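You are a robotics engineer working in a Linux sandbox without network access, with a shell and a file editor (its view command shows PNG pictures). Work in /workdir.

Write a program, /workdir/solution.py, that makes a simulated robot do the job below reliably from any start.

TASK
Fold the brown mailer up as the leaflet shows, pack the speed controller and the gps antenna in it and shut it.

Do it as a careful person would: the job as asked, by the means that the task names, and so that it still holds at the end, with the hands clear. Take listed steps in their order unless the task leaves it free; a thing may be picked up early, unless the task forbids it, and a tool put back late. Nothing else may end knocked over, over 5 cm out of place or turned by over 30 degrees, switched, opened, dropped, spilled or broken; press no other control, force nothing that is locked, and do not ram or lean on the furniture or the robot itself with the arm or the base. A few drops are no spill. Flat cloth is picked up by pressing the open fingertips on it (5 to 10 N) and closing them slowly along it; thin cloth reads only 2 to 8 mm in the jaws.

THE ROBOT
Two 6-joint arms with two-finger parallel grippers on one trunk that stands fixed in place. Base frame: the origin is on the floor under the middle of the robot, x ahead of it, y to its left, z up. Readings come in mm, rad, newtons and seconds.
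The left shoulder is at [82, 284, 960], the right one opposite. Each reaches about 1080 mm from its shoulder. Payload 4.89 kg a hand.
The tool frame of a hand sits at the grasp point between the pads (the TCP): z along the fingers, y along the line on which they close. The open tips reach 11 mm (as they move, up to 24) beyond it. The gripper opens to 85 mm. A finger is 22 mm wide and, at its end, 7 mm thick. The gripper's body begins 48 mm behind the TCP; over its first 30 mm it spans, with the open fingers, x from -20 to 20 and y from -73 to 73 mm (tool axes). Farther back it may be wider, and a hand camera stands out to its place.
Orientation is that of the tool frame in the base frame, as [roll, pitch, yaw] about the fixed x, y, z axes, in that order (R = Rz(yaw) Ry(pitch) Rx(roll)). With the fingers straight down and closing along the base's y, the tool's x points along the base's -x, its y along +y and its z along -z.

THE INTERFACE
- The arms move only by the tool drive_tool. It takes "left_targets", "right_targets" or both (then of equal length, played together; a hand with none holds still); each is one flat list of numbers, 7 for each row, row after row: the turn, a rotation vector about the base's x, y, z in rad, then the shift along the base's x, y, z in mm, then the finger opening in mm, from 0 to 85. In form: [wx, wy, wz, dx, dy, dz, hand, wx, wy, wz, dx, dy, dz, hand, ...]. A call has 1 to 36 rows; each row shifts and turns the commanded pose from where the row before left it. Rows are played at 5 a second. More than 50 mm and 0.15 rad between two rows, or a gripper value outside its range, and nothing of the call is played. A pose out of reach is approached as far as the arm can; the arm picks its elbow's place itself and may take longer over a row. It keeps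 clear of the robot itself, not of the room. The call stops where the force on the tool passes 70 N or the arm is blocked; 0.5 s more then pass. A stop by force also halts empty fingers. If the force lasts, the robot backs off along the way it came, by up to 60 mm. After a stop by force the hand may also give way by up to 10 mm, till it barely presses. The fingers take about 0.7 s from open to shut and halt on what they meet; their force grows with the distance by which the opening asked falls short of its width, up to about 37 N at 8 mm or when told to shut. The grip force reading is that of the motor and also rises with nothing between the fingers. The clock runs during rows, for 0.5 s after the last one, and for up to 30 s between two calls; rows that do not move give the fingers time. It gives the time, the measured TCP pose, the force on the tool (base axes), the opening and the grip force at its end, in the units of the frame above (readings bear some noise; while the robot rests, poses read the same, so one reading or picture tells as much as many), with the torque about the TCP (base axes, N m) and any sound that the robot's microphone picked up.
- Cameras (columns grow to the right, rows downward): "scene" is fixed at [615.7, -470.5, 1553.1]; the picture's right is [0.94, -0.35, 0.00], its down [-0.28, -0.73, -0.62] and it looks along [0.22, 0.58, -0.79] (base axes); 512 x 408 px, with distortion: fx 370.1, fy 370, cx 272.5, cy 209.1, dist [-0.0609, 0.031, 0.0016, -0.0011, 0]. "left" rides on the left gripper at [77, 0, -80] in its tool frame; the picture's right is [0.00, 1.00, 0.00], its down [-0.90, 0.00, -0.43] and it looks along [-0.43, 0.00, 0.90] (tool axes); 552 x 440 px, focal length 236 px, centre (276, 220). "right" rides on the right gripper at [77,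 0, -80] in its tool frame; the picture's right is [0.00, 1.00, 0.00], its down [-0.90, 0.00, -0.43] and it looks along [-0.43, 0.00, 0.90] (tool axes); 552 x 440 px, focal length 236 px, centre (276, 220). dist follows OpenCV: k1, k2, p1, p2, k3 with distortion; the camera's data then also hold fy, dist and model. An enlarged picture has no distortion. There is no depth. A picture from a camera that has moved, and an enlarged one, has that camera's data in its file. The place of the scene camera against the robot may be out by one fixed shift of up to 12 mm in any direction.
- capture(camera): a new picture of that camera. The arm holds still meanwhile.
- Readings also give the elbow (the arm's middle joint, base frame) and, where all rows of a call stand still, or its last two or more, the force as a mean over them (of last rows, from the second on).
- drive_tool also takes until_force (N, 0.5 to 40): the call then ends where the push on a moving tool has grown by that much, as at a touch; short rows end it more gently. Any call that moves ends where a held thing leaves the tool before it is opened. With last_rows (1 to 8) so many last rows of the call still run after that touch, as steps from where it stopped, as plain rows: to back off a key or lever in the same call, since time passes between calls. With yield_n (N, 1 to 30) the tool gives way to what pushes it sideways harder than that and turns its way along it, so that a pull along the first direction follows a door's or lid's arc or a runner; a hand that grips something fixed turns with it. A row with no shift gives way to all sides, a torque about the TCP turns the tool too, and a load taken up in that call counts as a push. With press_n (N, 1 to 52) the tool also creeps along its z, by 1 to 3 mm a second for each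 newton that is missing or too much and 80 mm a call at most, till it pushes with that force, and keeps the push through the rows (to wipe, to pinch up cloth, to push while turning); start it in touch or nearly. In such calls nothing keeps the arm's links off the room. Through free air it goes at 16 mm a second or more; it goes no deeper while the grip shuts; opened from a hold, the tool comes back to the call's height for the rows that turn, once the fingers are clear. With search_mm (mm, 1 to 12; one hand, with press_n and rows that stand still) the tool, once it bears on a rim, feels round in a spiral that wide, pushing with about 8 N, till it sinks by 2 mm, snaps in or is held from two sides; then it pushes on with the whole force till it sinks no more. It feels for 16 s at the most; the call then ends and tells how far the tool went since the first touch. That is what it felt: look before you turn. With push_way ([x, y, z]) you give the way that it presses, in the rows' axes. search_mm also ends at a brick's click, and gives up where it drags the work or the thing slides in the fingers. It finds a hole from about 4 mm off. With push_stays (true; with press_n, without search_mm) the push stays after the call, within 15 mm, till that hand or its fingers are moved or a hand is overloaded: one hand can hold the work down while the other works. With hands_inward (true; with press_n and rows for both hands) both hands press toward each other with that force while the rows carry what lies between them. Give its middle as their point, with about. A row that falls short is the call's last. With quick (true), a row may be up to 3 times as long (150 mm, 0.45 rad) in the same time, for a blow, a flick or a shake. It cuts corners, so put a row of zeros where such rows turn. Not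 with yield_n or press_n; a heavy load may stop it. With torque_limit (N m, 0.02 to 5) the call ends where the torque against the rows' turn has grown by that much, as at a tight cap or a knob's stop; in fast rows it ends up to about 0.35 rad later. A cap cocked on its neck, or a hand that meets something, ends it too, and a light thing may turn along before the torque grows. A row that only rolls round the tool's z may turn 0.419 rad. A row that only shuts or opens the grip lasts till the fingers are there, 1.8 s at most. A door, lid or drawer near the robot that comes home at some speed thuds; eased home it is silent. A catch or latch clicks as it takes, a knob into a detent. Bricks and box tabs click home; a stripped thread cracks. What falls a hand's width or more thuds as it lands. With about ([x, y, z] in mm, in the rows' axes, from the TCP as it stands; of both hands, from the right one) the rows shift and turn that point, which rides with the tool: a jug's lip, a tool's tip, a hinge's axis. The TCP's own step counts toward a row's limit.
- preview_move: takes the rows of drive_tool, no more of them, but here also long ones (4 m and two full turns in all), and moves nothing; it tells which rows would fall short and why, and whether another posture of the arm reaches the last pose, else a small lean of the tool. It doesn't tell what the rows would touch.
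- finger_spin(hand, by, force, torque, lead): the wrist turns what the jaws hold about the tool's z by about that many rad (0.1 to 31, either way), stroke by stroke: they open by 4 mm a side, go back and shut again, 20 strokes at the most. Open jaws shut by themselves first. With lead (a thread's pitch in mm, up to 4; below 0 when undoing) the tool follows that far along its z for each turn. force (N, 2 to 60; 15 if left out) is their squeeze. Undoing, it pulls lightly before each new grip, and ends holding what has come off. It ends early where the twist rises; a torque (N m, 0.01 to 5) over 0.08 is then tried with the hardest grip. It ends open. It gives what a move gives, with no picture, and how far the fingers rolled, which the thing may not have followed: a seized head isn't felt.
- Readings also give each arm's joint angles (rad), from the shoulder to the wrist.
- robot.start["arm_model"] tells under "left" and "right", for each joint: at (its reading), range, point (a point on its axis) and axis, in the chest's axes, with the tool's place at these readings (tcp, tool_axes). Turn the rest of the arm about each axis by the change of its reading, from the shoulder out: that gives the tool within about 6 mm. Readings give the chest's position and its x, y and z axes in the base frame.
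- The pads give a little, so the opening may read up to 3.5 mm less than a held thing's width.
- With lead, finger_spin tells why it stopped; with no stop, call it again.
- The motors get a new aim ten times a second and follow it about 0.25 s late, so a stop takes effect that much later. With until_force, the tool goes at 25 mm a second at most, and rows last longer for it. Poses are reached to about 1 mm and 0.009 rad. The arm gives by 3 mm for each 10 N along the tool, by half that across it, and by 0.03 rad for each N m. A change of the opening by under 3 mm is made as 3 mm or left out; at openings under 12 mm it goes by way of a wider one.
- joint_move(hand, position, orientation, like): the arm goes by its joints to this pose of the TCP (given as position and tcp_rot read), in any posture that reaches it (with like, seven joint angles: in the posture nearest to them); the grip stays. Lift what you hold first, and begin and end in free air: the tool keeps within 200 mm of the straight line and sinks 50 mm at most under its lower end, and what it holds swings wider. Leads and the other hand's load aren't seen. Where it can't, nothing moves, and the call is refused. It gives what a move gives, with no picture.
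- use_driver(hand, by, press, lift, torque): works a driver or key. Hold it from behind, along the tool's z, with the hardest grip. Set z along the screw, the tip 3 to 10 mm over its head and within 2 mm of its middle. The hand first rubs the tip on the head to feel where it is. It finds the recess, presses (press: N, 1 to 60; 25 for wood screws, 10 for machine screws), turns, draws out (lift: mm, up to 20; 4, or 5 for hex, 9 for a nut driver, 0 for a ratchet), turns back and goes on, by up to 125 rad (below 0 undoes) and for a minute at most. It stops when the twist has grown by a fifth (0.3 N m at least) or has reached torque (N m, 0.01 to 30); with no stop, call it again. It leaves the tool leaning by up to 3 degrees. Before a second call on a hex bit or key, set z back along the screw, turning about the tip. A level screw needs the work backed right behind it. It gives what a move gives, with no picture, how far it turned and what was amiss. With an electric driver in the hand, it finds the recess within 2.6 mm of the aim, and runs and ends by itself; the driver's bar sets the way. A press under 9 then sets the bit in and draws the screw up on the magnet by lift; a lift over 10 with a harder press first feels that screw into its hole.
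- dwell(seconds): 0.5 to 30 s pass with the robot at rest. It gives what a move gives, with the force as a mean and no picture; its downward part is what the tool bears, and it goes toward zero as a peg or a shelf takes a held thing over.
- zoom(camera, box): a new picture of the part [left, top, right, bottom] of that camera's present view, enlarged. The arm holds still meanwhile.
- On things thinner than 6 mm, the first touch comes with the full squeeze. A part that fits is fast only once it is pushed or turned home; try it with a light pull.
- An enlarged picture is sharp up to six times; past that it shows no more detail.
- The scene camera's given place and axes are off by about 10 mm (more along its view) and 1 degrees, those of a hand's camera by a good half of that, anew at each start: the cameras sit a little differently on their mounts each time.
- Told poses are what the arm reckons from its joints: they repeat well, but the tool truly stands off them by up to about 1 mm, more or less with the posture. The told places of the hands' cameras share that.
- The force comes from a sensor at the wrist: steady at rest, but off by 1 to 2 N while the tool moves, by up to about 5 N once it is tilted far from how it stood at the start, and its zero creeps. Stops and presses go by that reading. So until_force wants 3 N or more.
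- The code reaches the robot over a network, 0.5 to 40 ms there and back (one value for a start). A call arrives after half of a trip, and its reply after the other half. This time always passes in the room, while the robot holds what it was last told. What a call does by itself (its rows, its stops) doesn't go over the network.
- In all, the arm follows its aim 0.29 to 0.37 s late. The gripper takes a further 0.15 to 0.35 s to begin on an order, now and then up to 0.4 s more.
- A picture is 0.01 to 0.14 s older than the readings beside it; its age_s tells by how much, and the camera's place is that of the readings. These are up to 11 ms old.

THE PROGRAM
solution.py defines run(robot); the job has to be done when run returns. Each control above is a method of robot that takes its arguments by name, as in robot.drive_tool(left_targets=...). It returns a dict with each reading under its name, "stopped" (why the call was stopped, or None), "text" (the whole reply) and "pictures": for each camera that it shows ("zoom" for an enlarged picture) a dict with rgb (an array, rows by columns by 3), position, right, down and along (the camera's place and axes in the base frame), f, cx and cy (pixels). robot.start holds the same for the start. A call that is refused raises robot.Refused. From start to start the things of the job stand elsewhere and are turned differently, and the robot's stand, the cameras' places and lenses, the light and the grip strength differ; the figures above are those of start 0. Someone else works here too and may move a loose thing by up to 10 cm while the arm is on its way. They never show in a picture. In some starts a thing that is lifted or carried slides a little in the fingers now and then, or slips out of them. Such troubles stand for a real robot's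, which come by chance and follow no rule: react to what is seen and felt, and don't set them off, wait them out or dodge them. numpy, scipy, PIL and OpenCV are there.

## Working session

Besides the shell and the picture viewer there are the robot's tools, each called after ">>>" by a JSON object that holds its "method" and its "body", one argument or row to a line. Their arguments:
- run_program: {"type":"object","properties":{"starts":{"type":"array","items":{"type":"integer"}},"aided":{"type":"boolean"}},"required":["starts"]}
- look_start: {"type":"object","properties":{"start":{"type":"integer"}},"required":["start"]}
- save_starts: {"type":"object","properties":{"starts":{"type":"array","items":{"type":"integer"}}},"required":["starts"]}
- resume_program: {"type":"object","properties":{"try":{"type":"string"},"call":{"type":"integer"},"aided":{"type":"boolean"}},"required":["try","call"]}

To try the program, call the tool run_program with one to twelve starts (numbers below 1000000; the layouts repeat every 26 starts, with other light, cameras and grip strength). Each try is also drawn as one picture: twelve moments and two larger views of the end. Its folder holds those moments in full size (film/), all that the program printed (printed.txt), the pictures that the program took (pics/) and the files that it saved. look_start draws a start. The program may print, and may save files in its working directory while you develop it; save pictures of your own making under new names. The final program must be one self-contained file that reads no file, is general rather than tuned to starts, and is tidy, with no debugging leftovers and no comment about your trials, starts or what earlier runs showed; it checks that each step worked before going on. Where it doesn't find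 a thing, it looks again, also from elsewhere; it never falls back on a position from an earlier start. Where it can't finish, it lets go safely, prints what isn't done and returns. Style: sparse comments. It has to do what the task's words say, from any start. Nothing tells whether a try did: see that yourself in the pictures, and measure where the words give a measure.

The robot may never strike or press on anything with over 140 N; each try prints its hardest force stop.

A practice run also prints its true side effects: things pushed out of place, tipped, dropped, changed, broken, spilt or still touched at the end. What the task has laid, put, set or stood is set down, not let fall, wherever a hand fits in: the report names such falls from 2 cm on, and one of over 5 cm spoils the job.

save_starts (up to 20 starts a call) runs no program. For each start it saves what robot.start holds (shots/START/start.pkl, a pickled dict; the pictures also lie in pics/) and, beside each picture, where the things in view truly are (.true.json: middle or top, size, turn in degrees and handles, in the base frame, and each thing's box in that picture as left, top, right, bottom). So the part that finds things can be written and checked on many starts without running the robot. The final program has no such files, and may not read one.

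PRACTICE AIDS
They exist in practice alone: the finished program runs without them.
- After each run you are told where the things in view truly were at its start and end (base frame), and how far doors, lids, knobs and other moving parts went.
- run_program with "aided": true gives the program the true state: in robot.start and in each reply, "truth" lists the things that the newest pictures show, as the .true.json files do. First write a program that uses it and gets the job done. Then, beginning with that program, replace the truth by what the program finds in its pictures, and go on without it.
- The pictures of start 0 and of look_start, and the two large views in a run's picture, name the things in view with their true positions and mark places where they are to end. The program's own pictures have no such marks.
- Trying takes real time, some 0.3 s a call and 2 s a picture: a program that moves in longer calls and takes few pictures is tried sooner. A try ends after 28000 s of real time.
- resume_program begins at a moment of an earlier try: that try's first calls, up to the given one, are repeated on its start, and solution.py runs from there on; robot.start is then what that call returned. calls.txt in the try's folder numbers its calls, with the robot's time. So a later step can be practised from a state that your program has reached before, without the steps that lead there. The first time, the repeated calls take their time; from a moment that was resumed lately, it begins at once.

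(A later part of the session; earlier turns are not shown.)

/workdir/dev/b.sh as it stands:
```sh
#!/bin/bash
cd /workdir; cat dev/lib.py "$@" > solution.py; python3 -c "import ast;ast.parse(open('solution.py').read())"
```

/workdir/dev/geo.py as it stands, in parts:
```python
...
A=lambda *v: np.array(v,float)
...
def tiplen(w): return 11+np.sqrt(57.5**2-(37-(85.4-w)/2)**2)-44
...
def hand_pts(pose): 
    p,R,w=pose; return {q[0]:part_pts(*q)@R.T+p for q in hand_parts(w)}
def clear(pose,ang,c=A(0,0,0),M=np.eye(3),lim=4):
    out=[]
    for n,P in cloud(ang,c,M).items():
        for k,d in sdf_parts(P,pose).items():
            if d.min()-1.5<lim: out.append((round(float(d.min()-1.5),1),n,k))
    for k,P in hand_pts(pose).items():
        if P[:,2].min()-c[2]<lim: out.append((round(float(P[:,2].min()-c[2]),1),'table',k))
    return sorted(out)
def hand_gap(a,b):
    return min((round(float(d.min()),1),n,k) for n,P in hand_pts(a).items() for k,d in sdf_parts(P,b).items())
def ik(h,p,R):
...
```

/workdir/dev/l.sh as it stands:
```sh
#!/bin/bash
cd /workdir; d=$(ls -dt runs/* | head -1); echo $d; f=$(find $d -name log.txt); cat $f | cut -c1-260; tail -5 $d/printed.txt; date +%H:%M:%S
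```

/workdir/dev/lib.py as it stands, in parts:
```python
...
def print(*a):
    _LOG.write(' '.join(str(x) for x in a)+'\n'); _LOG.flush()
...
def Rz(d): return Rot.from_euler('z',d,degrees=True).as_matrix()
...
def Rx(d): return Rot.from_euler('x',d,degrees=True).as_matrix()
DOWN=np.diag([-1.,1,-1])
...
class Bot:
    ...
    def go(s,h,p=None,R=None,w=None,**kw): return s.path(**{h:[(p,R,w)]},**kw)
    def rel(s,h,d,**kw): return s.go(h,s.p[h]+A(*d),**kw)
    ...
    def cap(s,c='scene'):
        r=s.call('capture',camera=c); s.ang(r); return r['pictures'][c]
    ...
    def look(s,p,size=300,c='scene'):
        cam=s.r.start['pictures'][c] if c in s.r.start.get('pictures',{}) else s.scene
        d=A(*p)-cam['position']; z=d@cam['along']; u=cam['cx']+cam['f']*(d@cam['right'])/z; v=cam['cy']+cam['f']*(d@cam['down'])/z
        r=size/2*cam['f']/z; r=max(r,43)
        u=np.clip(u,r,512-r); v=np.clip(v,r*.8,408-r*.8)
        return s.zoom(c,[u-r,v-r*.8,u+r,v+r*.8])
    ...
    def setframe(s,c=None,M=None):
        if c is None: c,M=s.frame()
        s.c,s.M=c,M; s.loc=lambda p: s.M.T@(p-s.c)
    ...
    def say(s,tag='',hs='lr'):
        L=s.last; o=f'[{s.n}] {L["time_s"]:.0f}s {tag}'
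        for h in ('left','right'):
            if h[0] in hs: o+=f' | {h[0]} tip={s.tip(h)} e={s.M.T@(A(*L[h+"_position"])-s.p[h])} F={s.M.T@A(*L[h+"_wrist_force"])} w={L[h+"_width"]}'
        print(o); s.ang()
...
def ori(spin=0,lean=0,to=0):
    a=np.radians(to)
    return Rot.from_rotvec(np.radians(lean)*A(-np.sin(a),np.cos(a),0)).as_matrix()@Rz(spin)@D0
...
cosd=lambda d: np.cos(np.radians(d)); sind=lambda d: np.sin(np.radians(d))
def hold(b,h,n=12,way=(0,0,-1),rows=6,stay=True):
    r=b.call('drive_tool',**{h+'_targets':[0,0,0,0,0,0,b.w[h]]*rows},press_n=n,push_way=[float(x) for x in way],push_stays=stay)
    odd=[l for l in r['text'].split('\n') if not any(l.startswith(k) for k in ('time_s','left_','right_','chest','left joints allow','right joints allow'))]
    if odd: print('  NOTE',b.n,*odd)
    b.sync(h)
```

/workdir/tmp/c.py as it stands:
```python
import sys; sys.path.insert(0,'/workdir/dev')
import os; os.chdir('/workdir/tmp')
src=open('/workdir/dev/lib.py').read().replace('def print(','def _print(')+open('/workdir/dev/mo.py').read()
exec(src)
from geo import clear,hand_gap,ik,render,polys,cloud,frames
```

>>> {"method": "resume_program", "body": {
  "try": "018_start21",
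  "call": 103,
  "aided": true
}}

```text
start 21: the program ran to its end; ended at 176 s after 22 calls; force stops 0; side effects: rp mailer left side is still touched; rp mailer left inner is still touched; picture: runs/019_start21/film.png
truly, at the start (base frame, mm): brown mailer middle [763.0, -111.0, 741.0], turned -99.0 degrees; speed controller middle [878.0, 175.0, 748.0], turned -142.0 degrees; brown mailer inside top [767.0, -112.0, 743.0], turned -99.0 degrees; gps antenna middle [714.0, -391.0, 748.0], turned 34.0 degrees
truly, at the end (base frame, mm): brown mailer middle [677.0, 0.0, 743.0], turned -99.0 degrees; speed controller middle [880.0, 178.0, 748.0], turned -141.0 degrees; brown mailer inside top [681.0, 0.0, 744.0], turned -99.0 degrees; gps antenna middle [714.0, -391.0, 748.0], turned 34.0 degrees; brown mailer left inner wall middle [688.0, 68.0, 780.0], turned to 116.1 degrees (shut 90.0, open 0.0); brown mailer left outer wall middle [690.0, 83.0, 772.0], turned to 89.7 degrees (shut 90.0, open 0.0); brown mailer left wall top middle [690.0, 81.0, 804.0], turned to 41.8 degrees (shut 90.0, open 0.0); brown mailer left front ear middle [654.0, 85.0, 776.0], turned to 89.4 degrees (shut 90.0, open 0.0); brown mailer left back ear middle [733.0, 73.0, 777.0], turned to 89.4 degrees (shut 90.0, open 0.0); brown mailer right lid wing middle [758.0, -106.0, 841.0], turned to 2.2 degrees (shut 90.0, open 0.0); brown mailer right back ear middle [725.0, -111.0, 767.0], turned to 0.2 degrees (shut 90.0, open 0.0); brown mailer lid middle [772.0, -14.0, 841.0], turned to 6.1 degrees (shut 90.0, open 0.0); brown mailer front wall middle [620.0, 9.0, 772.0], turned to 77.4 degrees (shut 90.0, open 0.0); brown mailer back wall middle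 [741.0, -9.0, 768.0], turned to 64.1 degrees (shut 90.0, open 0.0); brown mailer left lid wing middle [786.0, 78.0, 841.0], turned to 0.2 degrees (shut 90.0, open 0.0); brown mailer tuck flap middle [799.0, -18.0, 911.0], turned to 0.4 degrees (shut 90.0, open 0.0)
truly, parts that move: brown mailer front wall turns from 90 (shut) to 0 (open) degrees: 88 at the start, 77.4 to 88.3 on the way, 77.4 at the end; brown mailer right front ear turns from 90 (shut) to 0 (open) degrees: -1.2 at the start, -1.2 to -1.2 on the way, -1.2 at the end; brown mailer right outer wall turns from 90 (shut) to 0 (open) degrees: 0.7 at the start, -0.3 to 0.7 on the way, 0.3 at the end; brown mailer right wall top turns from 90 (shut) to 0 (open) degrees: 0 at the start, 0 to 0 on the way, 0 at the end; brown mailer left front ear turns from 90 (shut) to 0 (open) degrees: 81.2 at the start, 81.2 to 90.1 on the way, 89.4 at the end; brown mailer back wall turns from 90 (shut) to 0 (open) degrees: 59.7 at the start, 59.7 to 64.1 on the way, 64.1 at the end; brown mailer right back ear turns from 90 (shut) to 0 (open) degrees: 0.2 at the start, 0.2 to 0.2 on the way, 0.2 at the end; brown mailer right inner wall turns from 90 (shut) to 0 (open) degrees: 0 at the start, 0 to 0 on the way, 0 at the end
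```

```bash
cd /workdir; dev/l.sh
```

```text
runs/019_start21
      ([692.0, -9.0, 744.0], -90.0, 2) rfe=-1 FW=88 row=1 lfe=90 low=90 BW=61 lwt=55 liw=122 lbe=90 ?
[2] 152s down | l tip=[-78.8   0.1  18. ] e=[0.  0.1 2.3] F=[1.6 0.5 3.4] w=10.4 | r tip=[ 30.9 -51.4  26.2] e=[-0.2 -0.1 -0.7] F=[-1.3  0.6 -0.3] w=3.1
      ([692.0, -10.0, 743.0], -90.0, 2) rfe=-1 FW=88 row=1 lfe=90 low=90 BW=62 lwt=56 liw=122 lbe=90 ?
[3] 153s down | l tip=[-78.7   0.3  17.6] e=[0.1 0.2 5.9] F=[-1.1 -3.6 11.9] w=10.4 | r tip=[ 31.1 -51.3  25.8] e=[-0.1 -0.1 -1.1] F=[-0.4  1.3 -2.3] w=3.1
      ([692.0, -10.0, 743.0], -90.0, 1) rfe=-1 FW=88 row=1 lfe=90 low=90 BW=62 lwt=56 liw=122 lbe=90 ?
[4] 154s down | l tip=[-78.9   0.2  16.1] e=[-0.1  0.1  8.4] F=[-0.8 -2.4 14.5] w=9.9 | r tip=[ 30.9 -51.2  25.7] e=[-0.3 -0.1 -1.1] F=[-0.3  0.9 -3.2] w=3.1
      ([692.0, -10.0, 743.0], -90.0, 1) rfe=-1 FW=88 row=1 lfe=90 low=90 BW=62 lwt=56 liw=122 lbe=90 ?
[5] 155s up | l tip=[-79.3  -0.2  17.2] e=[-0.5 -0.2  0.5] F=[0.8 0.8 0.1] w=9.9 | r tip=[ 30.6 -51.6  26.7] e=[-0.3 -0.2 -0.3] F=[-1.1 -0.7  1.3] w=3.1
      ([692.0, -9.0, 744.0], -89.0, 2) rfe=-1 FW=88 row=1 lfe=90 low=90 BW=62 lwt=56 liw=122 lbe=90 ?
[7] 157s off | l tip=[-79.   -0.2  17. ] e=[-0.2 -0.2  0.3] F=[-0.8  0.  -0.3] w=10.4 | r tip=[ 65.4 -51.7  99.1] e=[ 0.3 -0.4 -0.5] F=[0.  0.2 0.5] w=24.7
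      ([691.0, -9.0, 744.0], -90.0, 2) rfe=-1 FW=88 row=1 lfe=90 low=90 BW=62 lwt=56 liw=122 lbe=90 ?
[8] 163s behind | l tip=[-78.8  -0.4  17.8] e=[ 0.1 -0.5  1.1] F=[-2.  -1.5 -0.2] w=12.7 | r tip=[ 49.8 114.3  34.4] e=[-0.2 -0.6 -0.7] F=[0.5 0.8 0.8] w=0.0
      ([691.0, -9.0, 746.0], -90.0, 1) FW=88 lfe=90 low=90 BW=63 lwt=51 liw=123 lbe=90 LID=7 rw=7 ?
[9] 164s push | l tip=[-79.5  -0.8  17.2] e=[-0.5 -0.8  0.5] F=[-3.1 -3.  -0.2] w=13.3 | r tip=[50.5 89.  37.5] e=[ 0.6 -0.9 -0.7] F=[0.8 3.5 2.2] w=0.0
      ([690.0, -8.0, 744.0], -92.0, 3) FW=88 lfe=90 low=90 BW=63 lwt=51 liw=123 lbe=90 LID=17 rw=14 ?
[10] 165s push | l tip=[-79.5  -1.6  17.5] e=[-0.5 -1.5  0.8] F=[-3.4 -5.7  1.4] w=13.5 | r tip=[51.5 79.9 38.9] e=[ 1.6 -0.   0.7] F=[3.  5.4 3.3] w=0.0
      ([686.0, -8.0, 745.0], -94.0, 3) FW=88 lfe=90 low=90 BW=63 lwt=52 liw=123 lbe=90 LID=18 rw=11 ?
[11] 166s push | l tip=[-79.4  -1.7  17.9] e=[-0.4 -1.6  1.2] F=[-3.1 -6.6  3. ] w=14.0 | r tip=[51.2 71.6 38.6] e=[ 1.3 -0.2  0.4] F=[3.3 5.3 2.7] w=0.0
      ([682.0, -8.0, 746.0], -97.0, 4) FW=88 lfe=90 low=90 BW=63 lwt=52 liw=124 lbe=90 LID=18 rw=6 ?
[12] 166s push | l tip=[-79.8  -1.8  18.3] e=[-0.8 -1.7  1.6] F=[-2.6 -6.1  3.3] w=14.0 | r tip=[51.3 67.4 38.6] e=[1.4 0.5 0.4] F=[3.1 5.4 2.5] w=0.0
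      ([680.0, -7.0, 746.0], -98.0, 4) FW=88 lfe=90 low=90 BW=63 lwt=53 liw=124 lbe=90 LID=18 rw=4 ?
[13] 167s push | l tip=[-80.1  -2.   18.2] e=[-1.1 -1.9  1.5] F=[-3.5 -6.5  3.7] w=14.3 | r tip=[52.1 63.3 39. ] e=[2.2 0.4 0.8] F=[3.7 6.  2.8] w=0.0
      ([678.0, -7.0, 746.0], -99.0, 4) FW=88 lfe=90 low=90 BW=63 lwt=53 liw=124 lbe=90 LID=18 rw=3 ?
[14] 169s w | l tip=[-80.   -0.9  18.5] e=[-1.  -0.8  1.6] F=[-2.6 -3.1  3.9] w=20.3 | r tip=[50.  62.  37.9] e=[ 0.1 -0.8 -0.2] F=[0.4 2.2 2.5] w=0.0
      ([677.0, -4.0, 746.0], -100.0, 5) FW=80 lfe=90 low=90 BW=63 lwt=47 liw=123 lbe=90 LID=15 rw=6 ?
[15] 170s w | l tip=[-80.3  -0.4  18.4] e=[-1.2 -0.3  1.6] F=[-3.1 -3.1  3.3] w=17.7 | r tip=[50.1 62.1 38. ] e=[ 0.1 -0.8 -0.1] F=[0.4 2.4 2.8] w=0.0
      ([678.0, -5.0, 746.0], -100.0, 5) FW=80 lfe=90 low=90 BW=64 lwt=50 liw=123 lbe=90 LID=15 rw=6 ?
[16] 171s down | l tip=[-80.3   0.   17.5] e=[-1.2  0.1  4.7] F=[-4.9 -2.8  9.9] w=17.2 | r tip=[50.2 62.  37.4] e=[ 0.2 -0.8 -0.7] F=[0.7 2.8 1.4] w=0.0
      ([677.0, -6.0, 746.0], -100.0, 5) FW=80 lfe=90 low=90 BW=64 lwt=51 liw=123 lbe=90 LID=15 rw=6 ?
[17] 172s down | l tip=[-79.7   0.5  15.5] e=[-0.8  0.6  6.7] F=[-4.7 -2.4 13.9] w=16.9 | r tip=[50.2 61.8 36.9] e=[ 0.2 -1.  -1.2] F=[ 0.4  2.9 -0.1] w=0.0
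      ([676.0, -6.0, 746.0], -101.0, 3) FW=80 lfe=90 low=90 BW=64 lwt=52 liw=123 lbe=90 LID=16 rw=6 ?
[18] 173s down | l tip=[-78.9   0.9  12.4] e=[-0.2  1.1  7.6] F=[-4.1 -2.  17.3] w=16.4 | r tip=[50.5 61.9 36.5] e=[ 0.5 -0.9 -1.6] F=[ 1.5  3.1 -0.8] w=0.0
      ([675.0, -7.0, 745.0], -102.0, 2) FW=80 lfe=90 low=90 BW=64 lwt=53 liw=123 lbe=90 LID=18 rw=6 ?
[19] 174s up | l tip=[-79.1  -0.2  14. ] e=[-0.3 -0.3  0.2] F=[-1.6 -3.5  0.5] w=16.4 | r tip=[50.4 62.3 37.1] e=[ 0.4 -0.6 -1. ] F=[0.9 3.3 1.1] w=0.0
      ([675.0, -7.0, 745.0], -101.0, 2) FW=80 lfe=90 low=90 BW=64 lwt=53 liw=123 lbe=90 LID=18 rw=6 ?
[20] 175s open | l tip=[-79.1  -0.4  15. ] e=[-0.2 -0.3  0.5] F=[-0.2 -0.4  0.9] w=30.7 | r tip=[49.9 61.9 37.8] e=[-0.1 -1.  -0.3] F=[-0.1  0.9  1.5] w=0.0
      ([671.0, 1.0, 745.0], -104.0, 3) FW=77 lfe=90 low=90 BW=64 lwt=42 liw=119 lbe=90 LID=9 rw=3 ?
[21] 176s away | l tip=[-79.1  -0.4  14.7] e=[-0.2 -0.3  0.2] F=[-0.6 -0.4 -0.4] w=30.4 | r tip=[ 49.3 114.3  34.4] e=[-0.7 -0.6 -0.7] F=[-0.9  0.1  2.3] w=0.0
      ([677.0, 0.0, 743.0], -99.0, 1) FW=77 lfe=89 low=90 BW=64 lwt=42 liw=116 lbe=89 LID=6 rw=2 ?
      ([677.0, 0.0, 743.0], -99.0, 1) FW=77 lfe=89 low=90 BW=64 lwt=42 liw=116 lbe=89 LID=6 rw=2 ?
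15:04:56
```

```bash
cd /workdir
python3 -c "
import pickle,numpy as np
s=pickle.load(open('shots/21/start.pkl','rb'))
print(s.keys())
for h in ('left','right'):
    m=s['arm_model'][h]
    print(h, m if not isinstance(m,dict) else {k:v for k,v in m.items()})
print(s['text'])
" | cut -c1-1500
```

```text
dict_keys(['stopped', 'text', 'time_s', 'left_position', 'left_tcp_rot', 'left_wrist_force', 'left_ft_torque', 'left_width', 'left_finger_force', 'left_joint angles', 'left_elbow', 'right_position', 'right_tcp_rot', 'right_wrist_force', 'right_ft_torque', 'right_width', 'right_finger_force', 'right_joint angles', 'right_elbow', 'chest position', 'chest axes', 'pictures', 'arm_model'])
left {'at': [-0.73583, -0.30718, 0.0, 1.86663, 1.56015, 1.5708, -0.73601], 'range': [[-2.96706, 2.96706], [-1.65806, 1.95477], [0.0, 0.0], [0.03491, 2.86234], [-1.15192, 4.76475], [-2.96706, 2.96706], [-3.05433, 3.05433]], 'point': [[60.0, 420.0, 0.0], [152.6, 317.7, 0.0], [152.6, 317.7, 0.0], [-30.6, 328.5, 405.1], [260.0, 591.7, 409.5], [345.2, 497.5, 409.5], [419.4, 564.7, 309.6]], 'axis': [[0.0, 0.0, -1.0], [-0.6713, 0.7412, 0.0], [0.0, 0.0, 0.0], [-0.6713, 0.7412, 0.0], [0.6713, -0.7412, 0.0], [0.7412, 0.6713, 0.0007], [-0.0005, -0.0005, 1.0]], 'slides': [False, False, False, False, False, False, False], 'tcp': [419.5, 564.8, 167.6], 'tool_axes': [[-1.0, 0.0001, -0.0005], [0.0001, 1.0, 0.0005], [0.0005, 0.0005, -1.0]]}
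right {'at': [-0.99554, -0.21729, 0.0, 2.16665, 1.94971, 1.57132, -0.99536], 'range': [[-2.96706, 2.96706], [-1.65806, 1.95477], [0.0, 0.0], [0.03491, 2.86234], [-1.15192, 4.76475], [-2.96706, 2.96706], [-3.05433, 3.05433]], 'point': [[60.0, -420.0, 0.0], [175.8, -344.9, 0.0], [175.8, -344.9, 0.0], [16.0, -339.3, 415.0], [214.2, -644.9, 270.1], [320.8, -575.8, 270.1], [375.2, -659.8, 170.2]], 'axis': [[0.0, 0.0, 1.0], [0.839, 0.5441, 0.0], [0.0, 0.0, 0.0], [0.839, 0.5441, 0.0], [-0.839, -0.5441, 0.0], [-0.5441, 0.839, -0.0004], [-0.0001, -0.0006, -1.0]], 'slides': [False, False, False, False, False, False, False], 'tcp': [375.1, -659.9, 28.1], 'tool_axes': [[-1.0, 0.0001, 0.0001], [0.0001, 1.0, -0.0006], [-0.0001, -0.0006, -1.0]]}
time_s: 0.0
left_position: [419.4, 564.8, 1127.7]
left_tcp_rot: [3.141, 0.0, -3.142]
left_wrist_force: [0.0, 0.0, 0.0]
left_ft_torque: [0.0, 0.0, 0.0]
left_width: 85.3
left_finger_force: 0.1
left_joint angles: [-0.737, -0.307, 0.0, 1.868, 1.56, 1.571, -0.737]
left_elbow: [-30.9, 329.0, 1365.1]
right_position: [375.1, -659.9, 988.3]
right_tcp_rot: [-3.141, 0.0, 3.141]
right_wrist_force: [0.0, 0.0, 0.0]
right_ft_torque: [0.0, 0.0, 0.0]
right_width: 85.3
right_finger_force: 0.0
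right_joint angles: [-0.995, -0.216, 0.0, 2.166, 1.95, 1.571, -0.995]
right_elbow: [16.0, -339.0, 1375.0]
chest position: [-0.1, 0.0, 959.7]
chest axes: [[1.0, 0.0, 0.0], [0.0, 1.0, 0.0], [0.0, 0.0, 1.0]]
```

```bash
cd /workdir; cat > dev/mo.py <<'EOF'
def L(tip,spin=0,lean=0,to=0,w=0,off=(0,0,0)):
    R=ori(spin,lean,to); return (A(*tip)-R@(A(0,0,tiplen(w))+A(*off)),R,w)
def swing(pose,pt,axis,deg,up=0):
    Q=Rot.from_rotvec(np.radians(deg)*A(*axis)).as_matrix(); pt=A(*pt)
    return (pt+Q@(pose[0]-pt)+A(0,0,up),Q@pose[1],pose[2])
def fw(s,a=90,r=22,w=0,up=0,x=42,lean=0,back=0):
    return swing(L((s*x,-51.5,1.5+r),90*s,lean,90-90*s,w,off=(0,0,back)),(0,-51.5,1.5),(-1,0,0),a-90,up)
def ear(s,f,lam,spin=0):
    "sweep of the ear on side s of wall f that leans out by lam"
    out=[]
    for phi,rho,h,az in ((-40,40,20,-10),(0,32,20,-5),(30,30,20,0),(60,30,20,5),(90,30,20,10),(115,32,19,15),(135,33,17,20),(156,33,14,25)):
        n=rho*sind(phi); x=80+rho*cosd(phi)
        y=51.5+h*sind(lam)-n*cosd(lam); z=1.5+h*cosd(lam)+n*sind(lam)
        to=-f*az
        out.append(L((s*x,f*y,max(z,13)),s*spin,45,to if s>0 else 180-to))
    p,R,w=out[0]; pre=[(p-100*R[:,2],R,w)]
    p,R,w=out[-1]; post=[(p+A(0,-f*8,0),R,w),(p+A(0,-f*8,0)-110*R[:,2],R,w)]
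    return pre+out+post
def F(s,x,z,lean,w,y=0,spin=0,tilt=0):
    "pose by the inner finger's pad tip"
    return swing(L((s*x,y,z),s*spin,lean,90-90*s,w,off=(0,s*w/2,0)),(s*x,y,z),(1,0,0),tilt)
def sidewall(s,tilt=18,y=0):
    G=lambda x,z,l,w,sp:F(s,x,z,l,w,y,sp,tilt)
    up=[G(250,30,58,0,30),G(228,-20,58,0,30),G(192,-20,58,0,30)]
    up+=[G(83.3+103*cosd(a)+11*sind(a),1.5+103*sind(a)-11*cosd(a),l,0,sp) for a,l,sp in ((10,58,30),(30,55,30),(45,50,28),(60,45,25),(75,35,20),(90,25,15))]
    over=[G(75,100,20,10,12),G(58,92,10,35,8),G(47,78,0,60,3),G(44,64,0,60,3),G(43,45,0,60,3),G(47,30,0,52,3),G(55,22,0,40,3),G(64,20,0,28,3),G(70,20,0,19,3),G(74,20,0,12,3),G(77,20,0,6,3)]
    return up,over
KB=A(0,51.5,1.5)
def fr(x,y,yaw,tilt=0,up=0):
    "frame with the back crease at x,y"
    M=Rz(yaw)@Rx(-tilt); return A(x,y,741.5+up)-M@KB,M
def put(f,q): return (f[0]+f[1]@q[0],f[1]@q[1],q[2])
EOF
cat >> tmp/c.py <<'EOF'
LIM=np.array([[-2.967,2.967],[-1.658,1.954],[.035,2.862],[-1.152,4.764],[-2.967,2.967],[-3.054,3.054]])
def q(h,P):
    r=ik(h,P[0],P[1])
    if r is None: return 'OUT'
    j=r[0]; bad=(j<LIM[:,0]+.05)|(j>LIM[:,1]-.05)
    return str(np.degrees(j).round().astype(int))+(' LIMIT' if bad.any() else '')+' W='+str(r[1][-1].round())
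def low(P):
    from geo import hand_pts
    return min((round(float(v[:,2].min()-740)),k) for k,v in hand_pts(P).items())
EOF
cat > tmp/t.py <<'EOF'
exec(open('/workdir/tmp/c.py').read())
D=fw(-1,0,-17)
for E in (555,630,700):
  for y in (-200,0,150):
    for yaw in (-90,-60,-45):
        print('pinch',E,y,yaw,q('right',put(fr(E+70*-sind(yaw),y,yaw),fw(-1,0,35))))
for yaw,t in ((-90,45),(-90,90),(0,90),(90,90),(90,140),(90,75)): print('roll',yaw,t,q('right',put(fr(750,0,yaw,t),D)))
for a in (0,60,90,110): print('fw',a,q('right',put(fr(740,-40,90,70),fw(-1,a))))
U=fr(713,0,90); B=fr(760,0,90,90)
print('hold',q('right',put(U,fw(-1))),q('left',put(U,fw(1,lean=25))),hand_gap(fw(-1),fw(1,lean=25)))
for f,lam in ((1,28),(-1,0)):
    for P in ear(1,f,lam,30): print('ear',f,q('left',put(U,P)),hand_gap(P,fw(-1)),low(put(U,P)))
print('back',q('left',put(B,fw(1,lean=25))),low(put(B,fw(1,lean=25))))
up,over=sidewall(-1)
for P in up+over: print('sw',q('right',put(B,P)),hand_gap(P,fw(1,lean=25)),low(put(B,P)),clear(P,{'FW':90,'BW':90,'lfe':85,'lbe':85,'low':-90},c=A(0,0,0),lim=3))
EOF
python3 tmp/t.py
```

```text
pinch 555 -200 -90 [ 33  84 118 292 123  90] LIMIT W=[ 221. -158.  742.]
pinch 555 -200 -60 [-28  97 130 316  32  90] LIMIT W=[ 245. -366.  742.]
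pinch 555 -200 -45 [-44  91 126 307   1  90] LIMIT W=[ 289. -456.  742.]
pinch 555 0 -90 [ 55  81  92 262 145  90] W=[221.  42. 742.]
pinch 555 0 -60 [ 29  83 117 291  89  90] LIMIT W=[ 245. -166.  742.]
pinch 555 0 -45 [  7  86 121 297  52  90] LIMIT W=[ 289. -256.  742.]
pinch 555 150 -90 [ 63  87  63 240 153  90] W=[221. 192. 742.]
pinch 555 150 -60 [ 48  80  99 269 108  90] W=[245. -16. 742.]
pinch 555 150 -45 [ 34  81 107 278  79  90] LIMIT W=[ 289. -106.  742.]
pinch 630 -200 -90 [ 26  82 112 284 116  90] LIMIT W=[ 296. -158.  742.]
pinch 630 -200 -60 [-19  87 123 300  41  90] LIMIT W=[ 320. -366.  742.]
pinch 630 -200 -45 [-33  84 118 292  12  90] LIMIT W=[ 364. -456.  742.]
pinch 630 0 -90 [ 48  81  87 258 138  90] W=[296.  42. 742.]
pinch 630 0 -60 [ 23  81 111 282  83  90] LIMIT W=[ 320. -166.  742.]
pinch 630 0 -45 [  5  82 113 285  50  90] LIMIT W=[ 364. -256.  742.]
pinch 630 150 -90 [ 57  89  57 236 147  90] W=[296. 192. 742.]
pinch 630 150 -60 [ 41  80  93 264 101  90] W=[320. -16. 742.]
pinch 630 150 -45 [ 28  80 100 270  73  90] LIMIT W=[ 364. -106.  742.]
pinch 700 -200 -90 [ 21  80 105 276 111  90] LIMIT W=[ 366. -158.  742.]
pinch 700 -200 -60 [-14  82 115 287  46  90] LIMIT W=[ 390. -366.  742.]
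pinch 700 -200 -45 [-26  81 109 280  19  90] LIMIT W=[ 434. -456.  742.]
pinch 700 0 -90 [ 43  82  80 253 133  90] W=[366.  42. 742.]
pinch 700 0 -60 [ 19  80 103 274  79  90] LIMIT W=[ 390. -166.  742.]
pinch 700 0 -45 [  5  80 105 275  50  90] LIMIT W=[ 434. -256.  742.]
pinch 700 150 -90 [ 52  92  49 231 142  90] W=[366. 192. 742.]
pinch 700 150 -60 [ 36  81  86 258  96  90] W=[390. -16. 742.]
pinch 700 150 -45 [ 24  80  92 263  69  90] W=[ 434. -106.  742.]
roll -90 45 [ 34  48  96 184 113 116] W=[501.  42. 991.]
roll -90 90 [ 25  54  53 107  90 115] W=[ 750.   42. 1094.]
roll 0 90 [ 23  46  69 115  90  23] W=[ 708.   -0. 1094.]
roll 90 90 [ 19  48  65 113  90 -71] W=[ 750.  -42. 1094.]
roll 90 140 [ 28  47 107 201 111 -71] W=[480. -42. 968.]
roll 90 75 [ 17  61  37  84  86 -74] W=[ 841.  -42. 1082.]
fw 0 [ 14  65  25  70  85 -77] W=[ 874.  -82. 1109.]
fw 60 [ 20  40  98 176 103 -74] W=[ 590.  -82. 1059.]
fw 90 [ 23  55 101 225 112 -82] W=[504. -82. 937.]
fw 110 [ 24  70  91 251 114 -90] W=[487. -82. 838.]
hold [ 17  60  51 111  90 -73] W=[ 816.  -42. 1030.] [ 10  56  64 125  65 -79] W=[ 816.  155. 1005.] (14.0, 'plug', 'plug')
ear 1 [  -8   32  111  145   45 -157] W=[ 636.  366. 1012.] (202.8, 'back+', 'plug') (76, 'pad-')
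ear 1 [  -1   44  107  159   46 -147] W=[648. 296. 941.] (150.7, 'coup+', 'plug') (6, 'pad-')
ear 1 [  -1   45  100  149   45 -150] W=[687. 300. 947.] (136.4, 'coup+', 'plug') (11, 'pad-')
ear 1 [  -1   46   94  139   45 -151] W=[717. 294. 954.] (122.0, 'coup+', 'plug') (18, 'pad-')
ear 1 [   0   47   89  131   45 -152] W=[743. 283. 960.] (104.6, 'coup+', 'plug') (23, 'pad-')
ear 1 [   2   49   84  124   46 -152] W=[763. 265. 961.] (85.4, 'coup+', 'plug') (24, 'pad-')
ear 1 [   3   50   79  118   46 -152] W=[778. 248. 960.] (68.5, 'coup+', 'plug') (23, 'pad-')
ear 1 [   4   52   76  112   47 -152] W=[790. 234. 956.] (56.4, 'coup+', 'plug') (18, 'pad-')
ear 1 [   5   54   73  107   48 -152] W=[798. 220. 948.] (50.4, 'coup+', 'plug') (11, 'pad-')
ear 1 [   5   54   71  106   48 -152] W=[806. 220. 948.] (46.3, 'coup+', 'plug') (11, 'pad-')
ear 1 [   0   51   64   91   50 -159] W=[ 839.  291. 1026.] (102.4, 'back+', 'plug') (89, 'pad-')
ear -1 [  -6   57   55   97   47 -161] W=[ 887.  366. 1020.] (157.1, 'pad+', 'plug') (83, 'pad-')
ear -1 [  -1   62   58  109   46 -155] W=[874. 296. 950.] (112.8, 'coup+', 'plug') (13, 'pad-')
ear -1 [  -1   57   70  120   45 -153] W=[832. 300. 950.] (110.7, 'coup+', 'plug') (13, 'pad-')
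ear -1 [  -1   54   77  131   45 -151] W=[801. 294. 950.] (105.2, 'coup+', 'plug') (13, 'pad-')
ear -1 [   0   53   82  140   45 -148] W=[774. 283. 950.] (94.4, 'coup+', 'plug') (14, 'pad-')
ear -1 [   2   52   86  149   46 -144] W=[753. 265. 950.] (79.5, 'coup+', 'plug') (14, 'pad-')
ear -1 [   3   53   87  157   48 -140] W=[738. 248. 949.] (65.9, 'coup+', 'plug') (14, 'pad-')
ear -1 [   4   53   88  163   50 -137] W=[728. 234. 947.] (55.0, 'coup+', 'plug') (12, 'pad-')
ear -1 [   6   55   87  169   53 -135] W=[723. 220. 944.] (45.2, 'coup+', 'plug') (10, 'pad-')
ear -1 [   6   54   88  170   53 -135] W=[715. 220. 944.] (47.5, 'coup+', 'plug') (10, 'pad-')
ear -1 [   0   41   99  162   50 -142] W=[ 682.  291. 1022.] (105.0, 'back+', 'plug') (88, 'back-')
back [ 16  67  98 255  81 -90] W=[497. 155. 844.] (42, 'coup-')
sw [ -20   64  105  217   14 -176] LIMIT W=[ 597. -476.  837.] (280.1, 'pad-', 'pad-') (14, 'coup+') []
sw [ -16   67   94  217   17 -167] W=[ 647. -454.  837.] (260.7, 'pad-', 'pad-') (14, 'coup+') [(-40.8, 'table', 'cam'), (-31.3, 'table', 'pad+'), (-29.1, 'table', 'back+'), (-27.4, 'table', 'pad-'), (-22.4, 'table', 'foll+'), (-21.8, 'table', 'coup+'), (-19.5, 'table', 'inner+'), (-18.0, 'table', 'back-'), (-15.5, 'table', 'drv+'), (-12.3, 'table', 'stalk'), (-11.5, 'table', 'body'), (-11.1, 'table', 'inner-'), (-9.8, 'table', 'palm'), (-6.7, 'table', 'foll-'), (1.5, 'table', 'cyl')]
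sw [ -13   68   93  222   20 -162] W=[ 647. -418.  837.] (225.8, 'pad-', 'pad-') (14, 'coup+') [(-40.8, 'table', 'cam'), (-31.3, 'table', 'pad+'), (-29.1, 'table', 'back+'), (-27.4, 'table', 'pad-'), (-22.4, 'table', 'foll+'), (-21.8, 'table', 'coup+'), (-19.5, 'table', 'inner+'), (-18.0, 'table', 'back-'), (-15.5, 'table', 'drv+'), (-12.3, 'table', 'stalk'), (-11.5, 'table', 'body'), (-11.1, 'table', 'inner-'), (-9.8, 'table', 'palm'), (-6.7, 'table', 'foll-'), (1.5, 'table', 'cyl')]
sw [ -13   67   98  226   20 -162] W=[ 619. -412.  837.] (217.7, 'pad-', 'pad-') (14, 'coup+') [(-12.2, 'table', 'cam'), (-2.7, 'table', 'pad+'), (-0.6, 'table', 'back+'), (1.2, 'table', 'pad-')]
sw [ -12   65  105  234   23 -160] W=[ 573. -396.  840.] (210.3, 'pad-', 'pad-') (16, 'coup+') []
sw [ -10   64  111  242   31 -158] W=[ 532. -368.  846.] (200.3, 'pad-', 'pad-') (18, 'plug') []
sw [  -6   64  115  248   39 -158] W=[ 497. -333.  851.] (177.8, 'back-', 'plug') (19, 'plug') []
sw [   2   62  119  253   57 -159] W=[ 456. -273.  860.] (150.3, 'back-', 'plug') (21, 'plug') []
sw [  12   61  118  253   76 -161] W=[ 428. -207.  868.] (117.6, 'coup-', 'plug') (22, 'plug') []
sw [  17   61  116  250   86 -163] W=[ 425. -171.  869.] (93.6, 'coup-', 'plug') (22, 'plug') []
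sw [  23   61  112  245  102 -165] W=[ 423. -121.  870.] (66.5, 'coup-', 'plug') (22, 'plug') []
sw [  27   62  106  238  116 -168] W=[435. -77. 872.] (44.4, 'coup-', 'plug') (24, 'plug') []
sw [  27   62  104  236  115 -168] W=[449. -74. 872.] (39.3, 'coup-', 'plug') (24, 'plug') []
sw [  26   63  102  234  115 -168] W=[468. -73. 872.] (36.3, 'coup-', 'plug') (24, 'plug') []
sw [  25   63  100  233  114 -169] W=[481. -73. 873.] (40.2, 'coup-', 'plug') (25, 'plug') []
sw [  25   63   99  232  114 -169] W=[487. -75. 874.] (47.1, 'drv-', 'plug') (26, 'plug') []
sw [  24   63   99  233  113 -169] W=[488. -78. 874.] (52.8, 'drv-', 'plug') (27, 'plug') []
sw [  24   63  100  233  113 -169] W=[488. -79. 875.] (56.1, 'drv-', 'plug') (27, 'plug') [(2.9, 'lbe', 'pad+')]
sw [  24   63  100  233  113 -169] W=[488. -80. 875.] (58.4, 'drv-', 'plug') (27, 'plug') [(-0.1, 'lbe', 'pad+'), (0.4, 'lfe', 'pad+')]
sw [  24   63  100  233  113 -169] W=[488. -80. 875.] (60.2, 'drv-', 'plug') (27, 'plug') [(-3.0, 'lbe', 'pad+'), (-2.6, 'lfe', 'pad+'), (1.9, 'lfe', 'inner+')]
```

```bash
cd /workdir
cat >> dev/mo.py <<'EOF'
KF=A(0,-51.5,1.5)
def arc(th,a,r,up=0):
    "front wall pinch with the base raised by th about the back crease and the wall folded by a"
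    return swing(fw(-1,a,r),KB,(-1,0,0),th,up)
def blend(f,g,t,dyaw):
    "frame between f and g, turning about the blank's middle"
    m=A(0,50,0); M=Rz(dyaw*t)@f[1]; p=(1-t)*(f[0]+f[1]@m)+t*(g[0]+g[1]@m)
    return p-M@m,M
EOF
cat > dev/e12.py <<'EOF'
def run(robot):
    b=Bot(robot); b.scene=b.cap(); b.setframe(); E=630; r=26
    def mv(h,*q,**k): return b.mv(h,*[put((b.c,b.M),x) for x in q],**k)
    b.rel('left',(0,0,60))
    mv('left',L((-40,10,80),-90,20,180),L((-40,10,8),-90,20,180)); hold(b,'left',15); b.say('press')
    def low(y,z,w,a=35): return L((-42,y,z),-90,90-a,-90,w,off=(0,-w/2,0))
    print(low(0,0,30)[0], L((-42,0,0),-90,55,-90,30)[0])
    mv('right',L((0,-200,150),0,20,-90,30),low(-150,40,30),low(-122,-12,30),low(-99,-12,30)); b.say('under')
    mv('right',low(-97,0,30),low(-92,12,30),low(-86,22,30)); b.say('lift')
    P=fw(-1,35,r,0); 
    mv('right',low(-51.5-r*cosd(35)-1.5*sind(35),1.5+r*sind(35)-1.5*cosd(35),16),fw(-1,35,r,3),P,P); b.say('pinch'); b.cap('right')
    mv('left',L((-40,10,90),-90,20,180)); b.go('left',A(650,420,950),DOWN)
    f=(b.c,b.M); g=fr(E+70,0,90)
    mv('right',*[fw(-1,a,r,up=.5) for a in range(40,91,5)]); b.say('90','r')
    dy=(90-np.degrees(np.arctan2(f[1][1,0],f[1][0,0])))%360
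    b.mv('right',*[put(blend(f,g,t,dy),fw(-1,90,r,up=1)) for t in np.linspace(0,1,30)[1:]]); b.setframe(*g); b.say('spun','r')
    mv('left',L((100,100,120),90,30,15),L((45,92,40),90,30,15),L((45,92,10),90,30,15)); hold(b,'left',15); b.say('press')
    mv('right',*[arc(t,max(90-t,20),r) for t in range(5,46,5)]); b.say('45')
    mv('right',*[arc(t,max(90-t,20),r,-1) for t in range(50,91,5)]); b.say('90'); b.look(b.c,400)
    mv('left',L((70,105,50),90,30,15),L((260,130,150),90,30,15)); b.say('left')
    for t in (110,130,138,143): mv('right',arc(t-5,20,r,-1),arc(t,20,r,-1)); b.say(t,'r')
    mv('right',*[arc(t,max(90-t,20),r) for t in range(140,-1,-5)]); b.say('back','r'); b.look(b.c,400)
EOF
dev/b.sh dev/mo.py dev/e12.py;  cat > tmp/t.py <<'EOF'
exec(open('/workdir/tmp/c.py').read())
for off in (15,-15): print(L((-42,0,0),-90,55,-90,30,off=(0,off,0))[0])
for E in (555,700):
  for y in (-300,-200,-100,0,150):
    for yaw in (-120,-90,-60):
        print('pinch',E,y,yaw,q('right',put(fr(E+90*-sind(yaw),y,yaw),fw(-1,35,70))))
H=L((45,92,3),90,30,15)
for t in (0,30,60,90,110,140): print(t,q('right',put(fr(700,0,90),arc(t,max(90-t,20),26))),hand_gap(arc(t,max(90-t,20),26),H),low(put(fr(700,0,90),arc(t,max(90-t,20),26))))
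print(q('left',put(fr(700,0,90),H)))
EOF
python3 tmp/t.py
```

```text
[-42.  -28.1   1.3]
[-42.  -10.8  25.9]
pinch 555 -300 -120 [ 35  43 131 206 138 140] W=[326. -74. 934.]
pinch 555 -300 -90 [  7  56 152 263  96  94] W=[ 267. -258.  934.]
pinch 555 -300 -60 [-45  59 165 246  38  26] LIMIT W=[ 284. -453.  934.]
pinch 555 -200 -120 [ 44  43 119 184 142 154] W=[326.  26. 934.]
pinch 555 -200 -90 [ 28  49 142 243 113 107] W=[ 267. -158.  934.]
pinch 555 -200 -60 [-18  61 159 264  52  57] W=[ 284. -353.  934.]
pinch 555 -100 -120 [ 51  46 105 163 144 165] W=[326. 126. 934.]
pinch 555 -100 -90 [ 42  46 131 224 123 117] W=[267. -58. 934.]
pinch 555 -100 -60 [  8  53 150 256  72  77] W=[ 284. -253.  934.]
pinch 555 0 -120 [ 57  51  88 145 145 174] LIMIT W=[326. 226. 934.]
pinch 555 0 -90 [ 51  48 118 207 129 125] W=[267.  42. 934.]
pinch 555 0 -60 [ 27  49 139 243  88  89] W=[ 284. -153.  934.]
pinch 555 150 -120 [  62   66   54  116  145 -176] LIMIT W=[326. 376. 934.]
pinch 555 150 -90 [ 59  54  94 184 135 134] W=[267. 192. 934.]
pinch 555 150 -60 [ 45  49 120 223 102  99] W=[284.  -3. 934.]
pinch 700 -300 -120 [ 26  48 113 200 133 130] W=[471. -74. 934.]
pinch 700 -300 -90 [  4  48 133 236  94  93] W=[ 412. -258.  934.]
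pinch 700 -300 -60 [-26  45 140 223  47  49] W=[ 429. -453.  934.]
pinch 700 -200 -120 [ 35  50 102 184 138 140] W=[471.  26. 934.]
pinch 700 -200 -90 [ 19  48 126 227 105 101] W=[ 412. -158.  934.]
pinch 700 -200 -60 [-11  47 137 231  58  64] W=[ 429. -353.  934.]
pinch 700 -100 -120 [ 42  54  89 168 141 150] W=[471. 126. 934.]
pinch 700 -100 -90 [ 30  50 116 216 115 109] W=[412. -58. 934.]
pinch 700 -100 -60 [  5  48 131 231  70  75] W=[ 429. -253.  934.]
pinch 700 0 -120 [ 47  60  72 150 143 159] W=[471. 226. 934.]
pinch 700 0 -90 [ 39  53 103 204 121 115] W=[412.  42. 934.]
pinch 700 0 -60 [ 19  49 123 226  81  84] W=[ 429. -153.  934.]
pinch 700 150 -120 [ 54  78  31 117 145 170] W=[471. 376. 934.]
pinch 700 150 -90 [ 49  61  80 184 128 124] W=[412. 192. 934.]
pinch 700 150 -60 [ 35  53 106 213  94  93] W=[429.  -3. 934.]
0 [ 18  58  54 113  90 -72] W=[ 803.  -42. 1034.] (103.7, 'plug', 'coup+') (28, 'pad+')
30 [ 18  53  56 109  90 -72] W=[ 789.  -42. 1085.] (105.5, 'coup+', 'plug') (79, 'pad+')
60 [ 19  46  63 110  90 -71] W=[ 752.  -42. 1123.] (100.6, 'foll+', 'plug') (117, 'pad+')
90 [ 23  33  93 144  98 -68] W=[ 600.  -42. 1119.] (71.8, 'plug', 'plug') (126, 'pad+')
110 [ 28  33 110 180 108 -67] W=[ 477.  -42. 1062.] (69.6, 'inner+', 'plug') (114, 'pad+')
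140 [ 36  55 115 236 124 -76] W=[347. -42. 908.] (86.2, 'pad-', 'plug') (48, 'coup+')
[ 11  42 104 160  63 -76] W=[625. 174. 974.]
```

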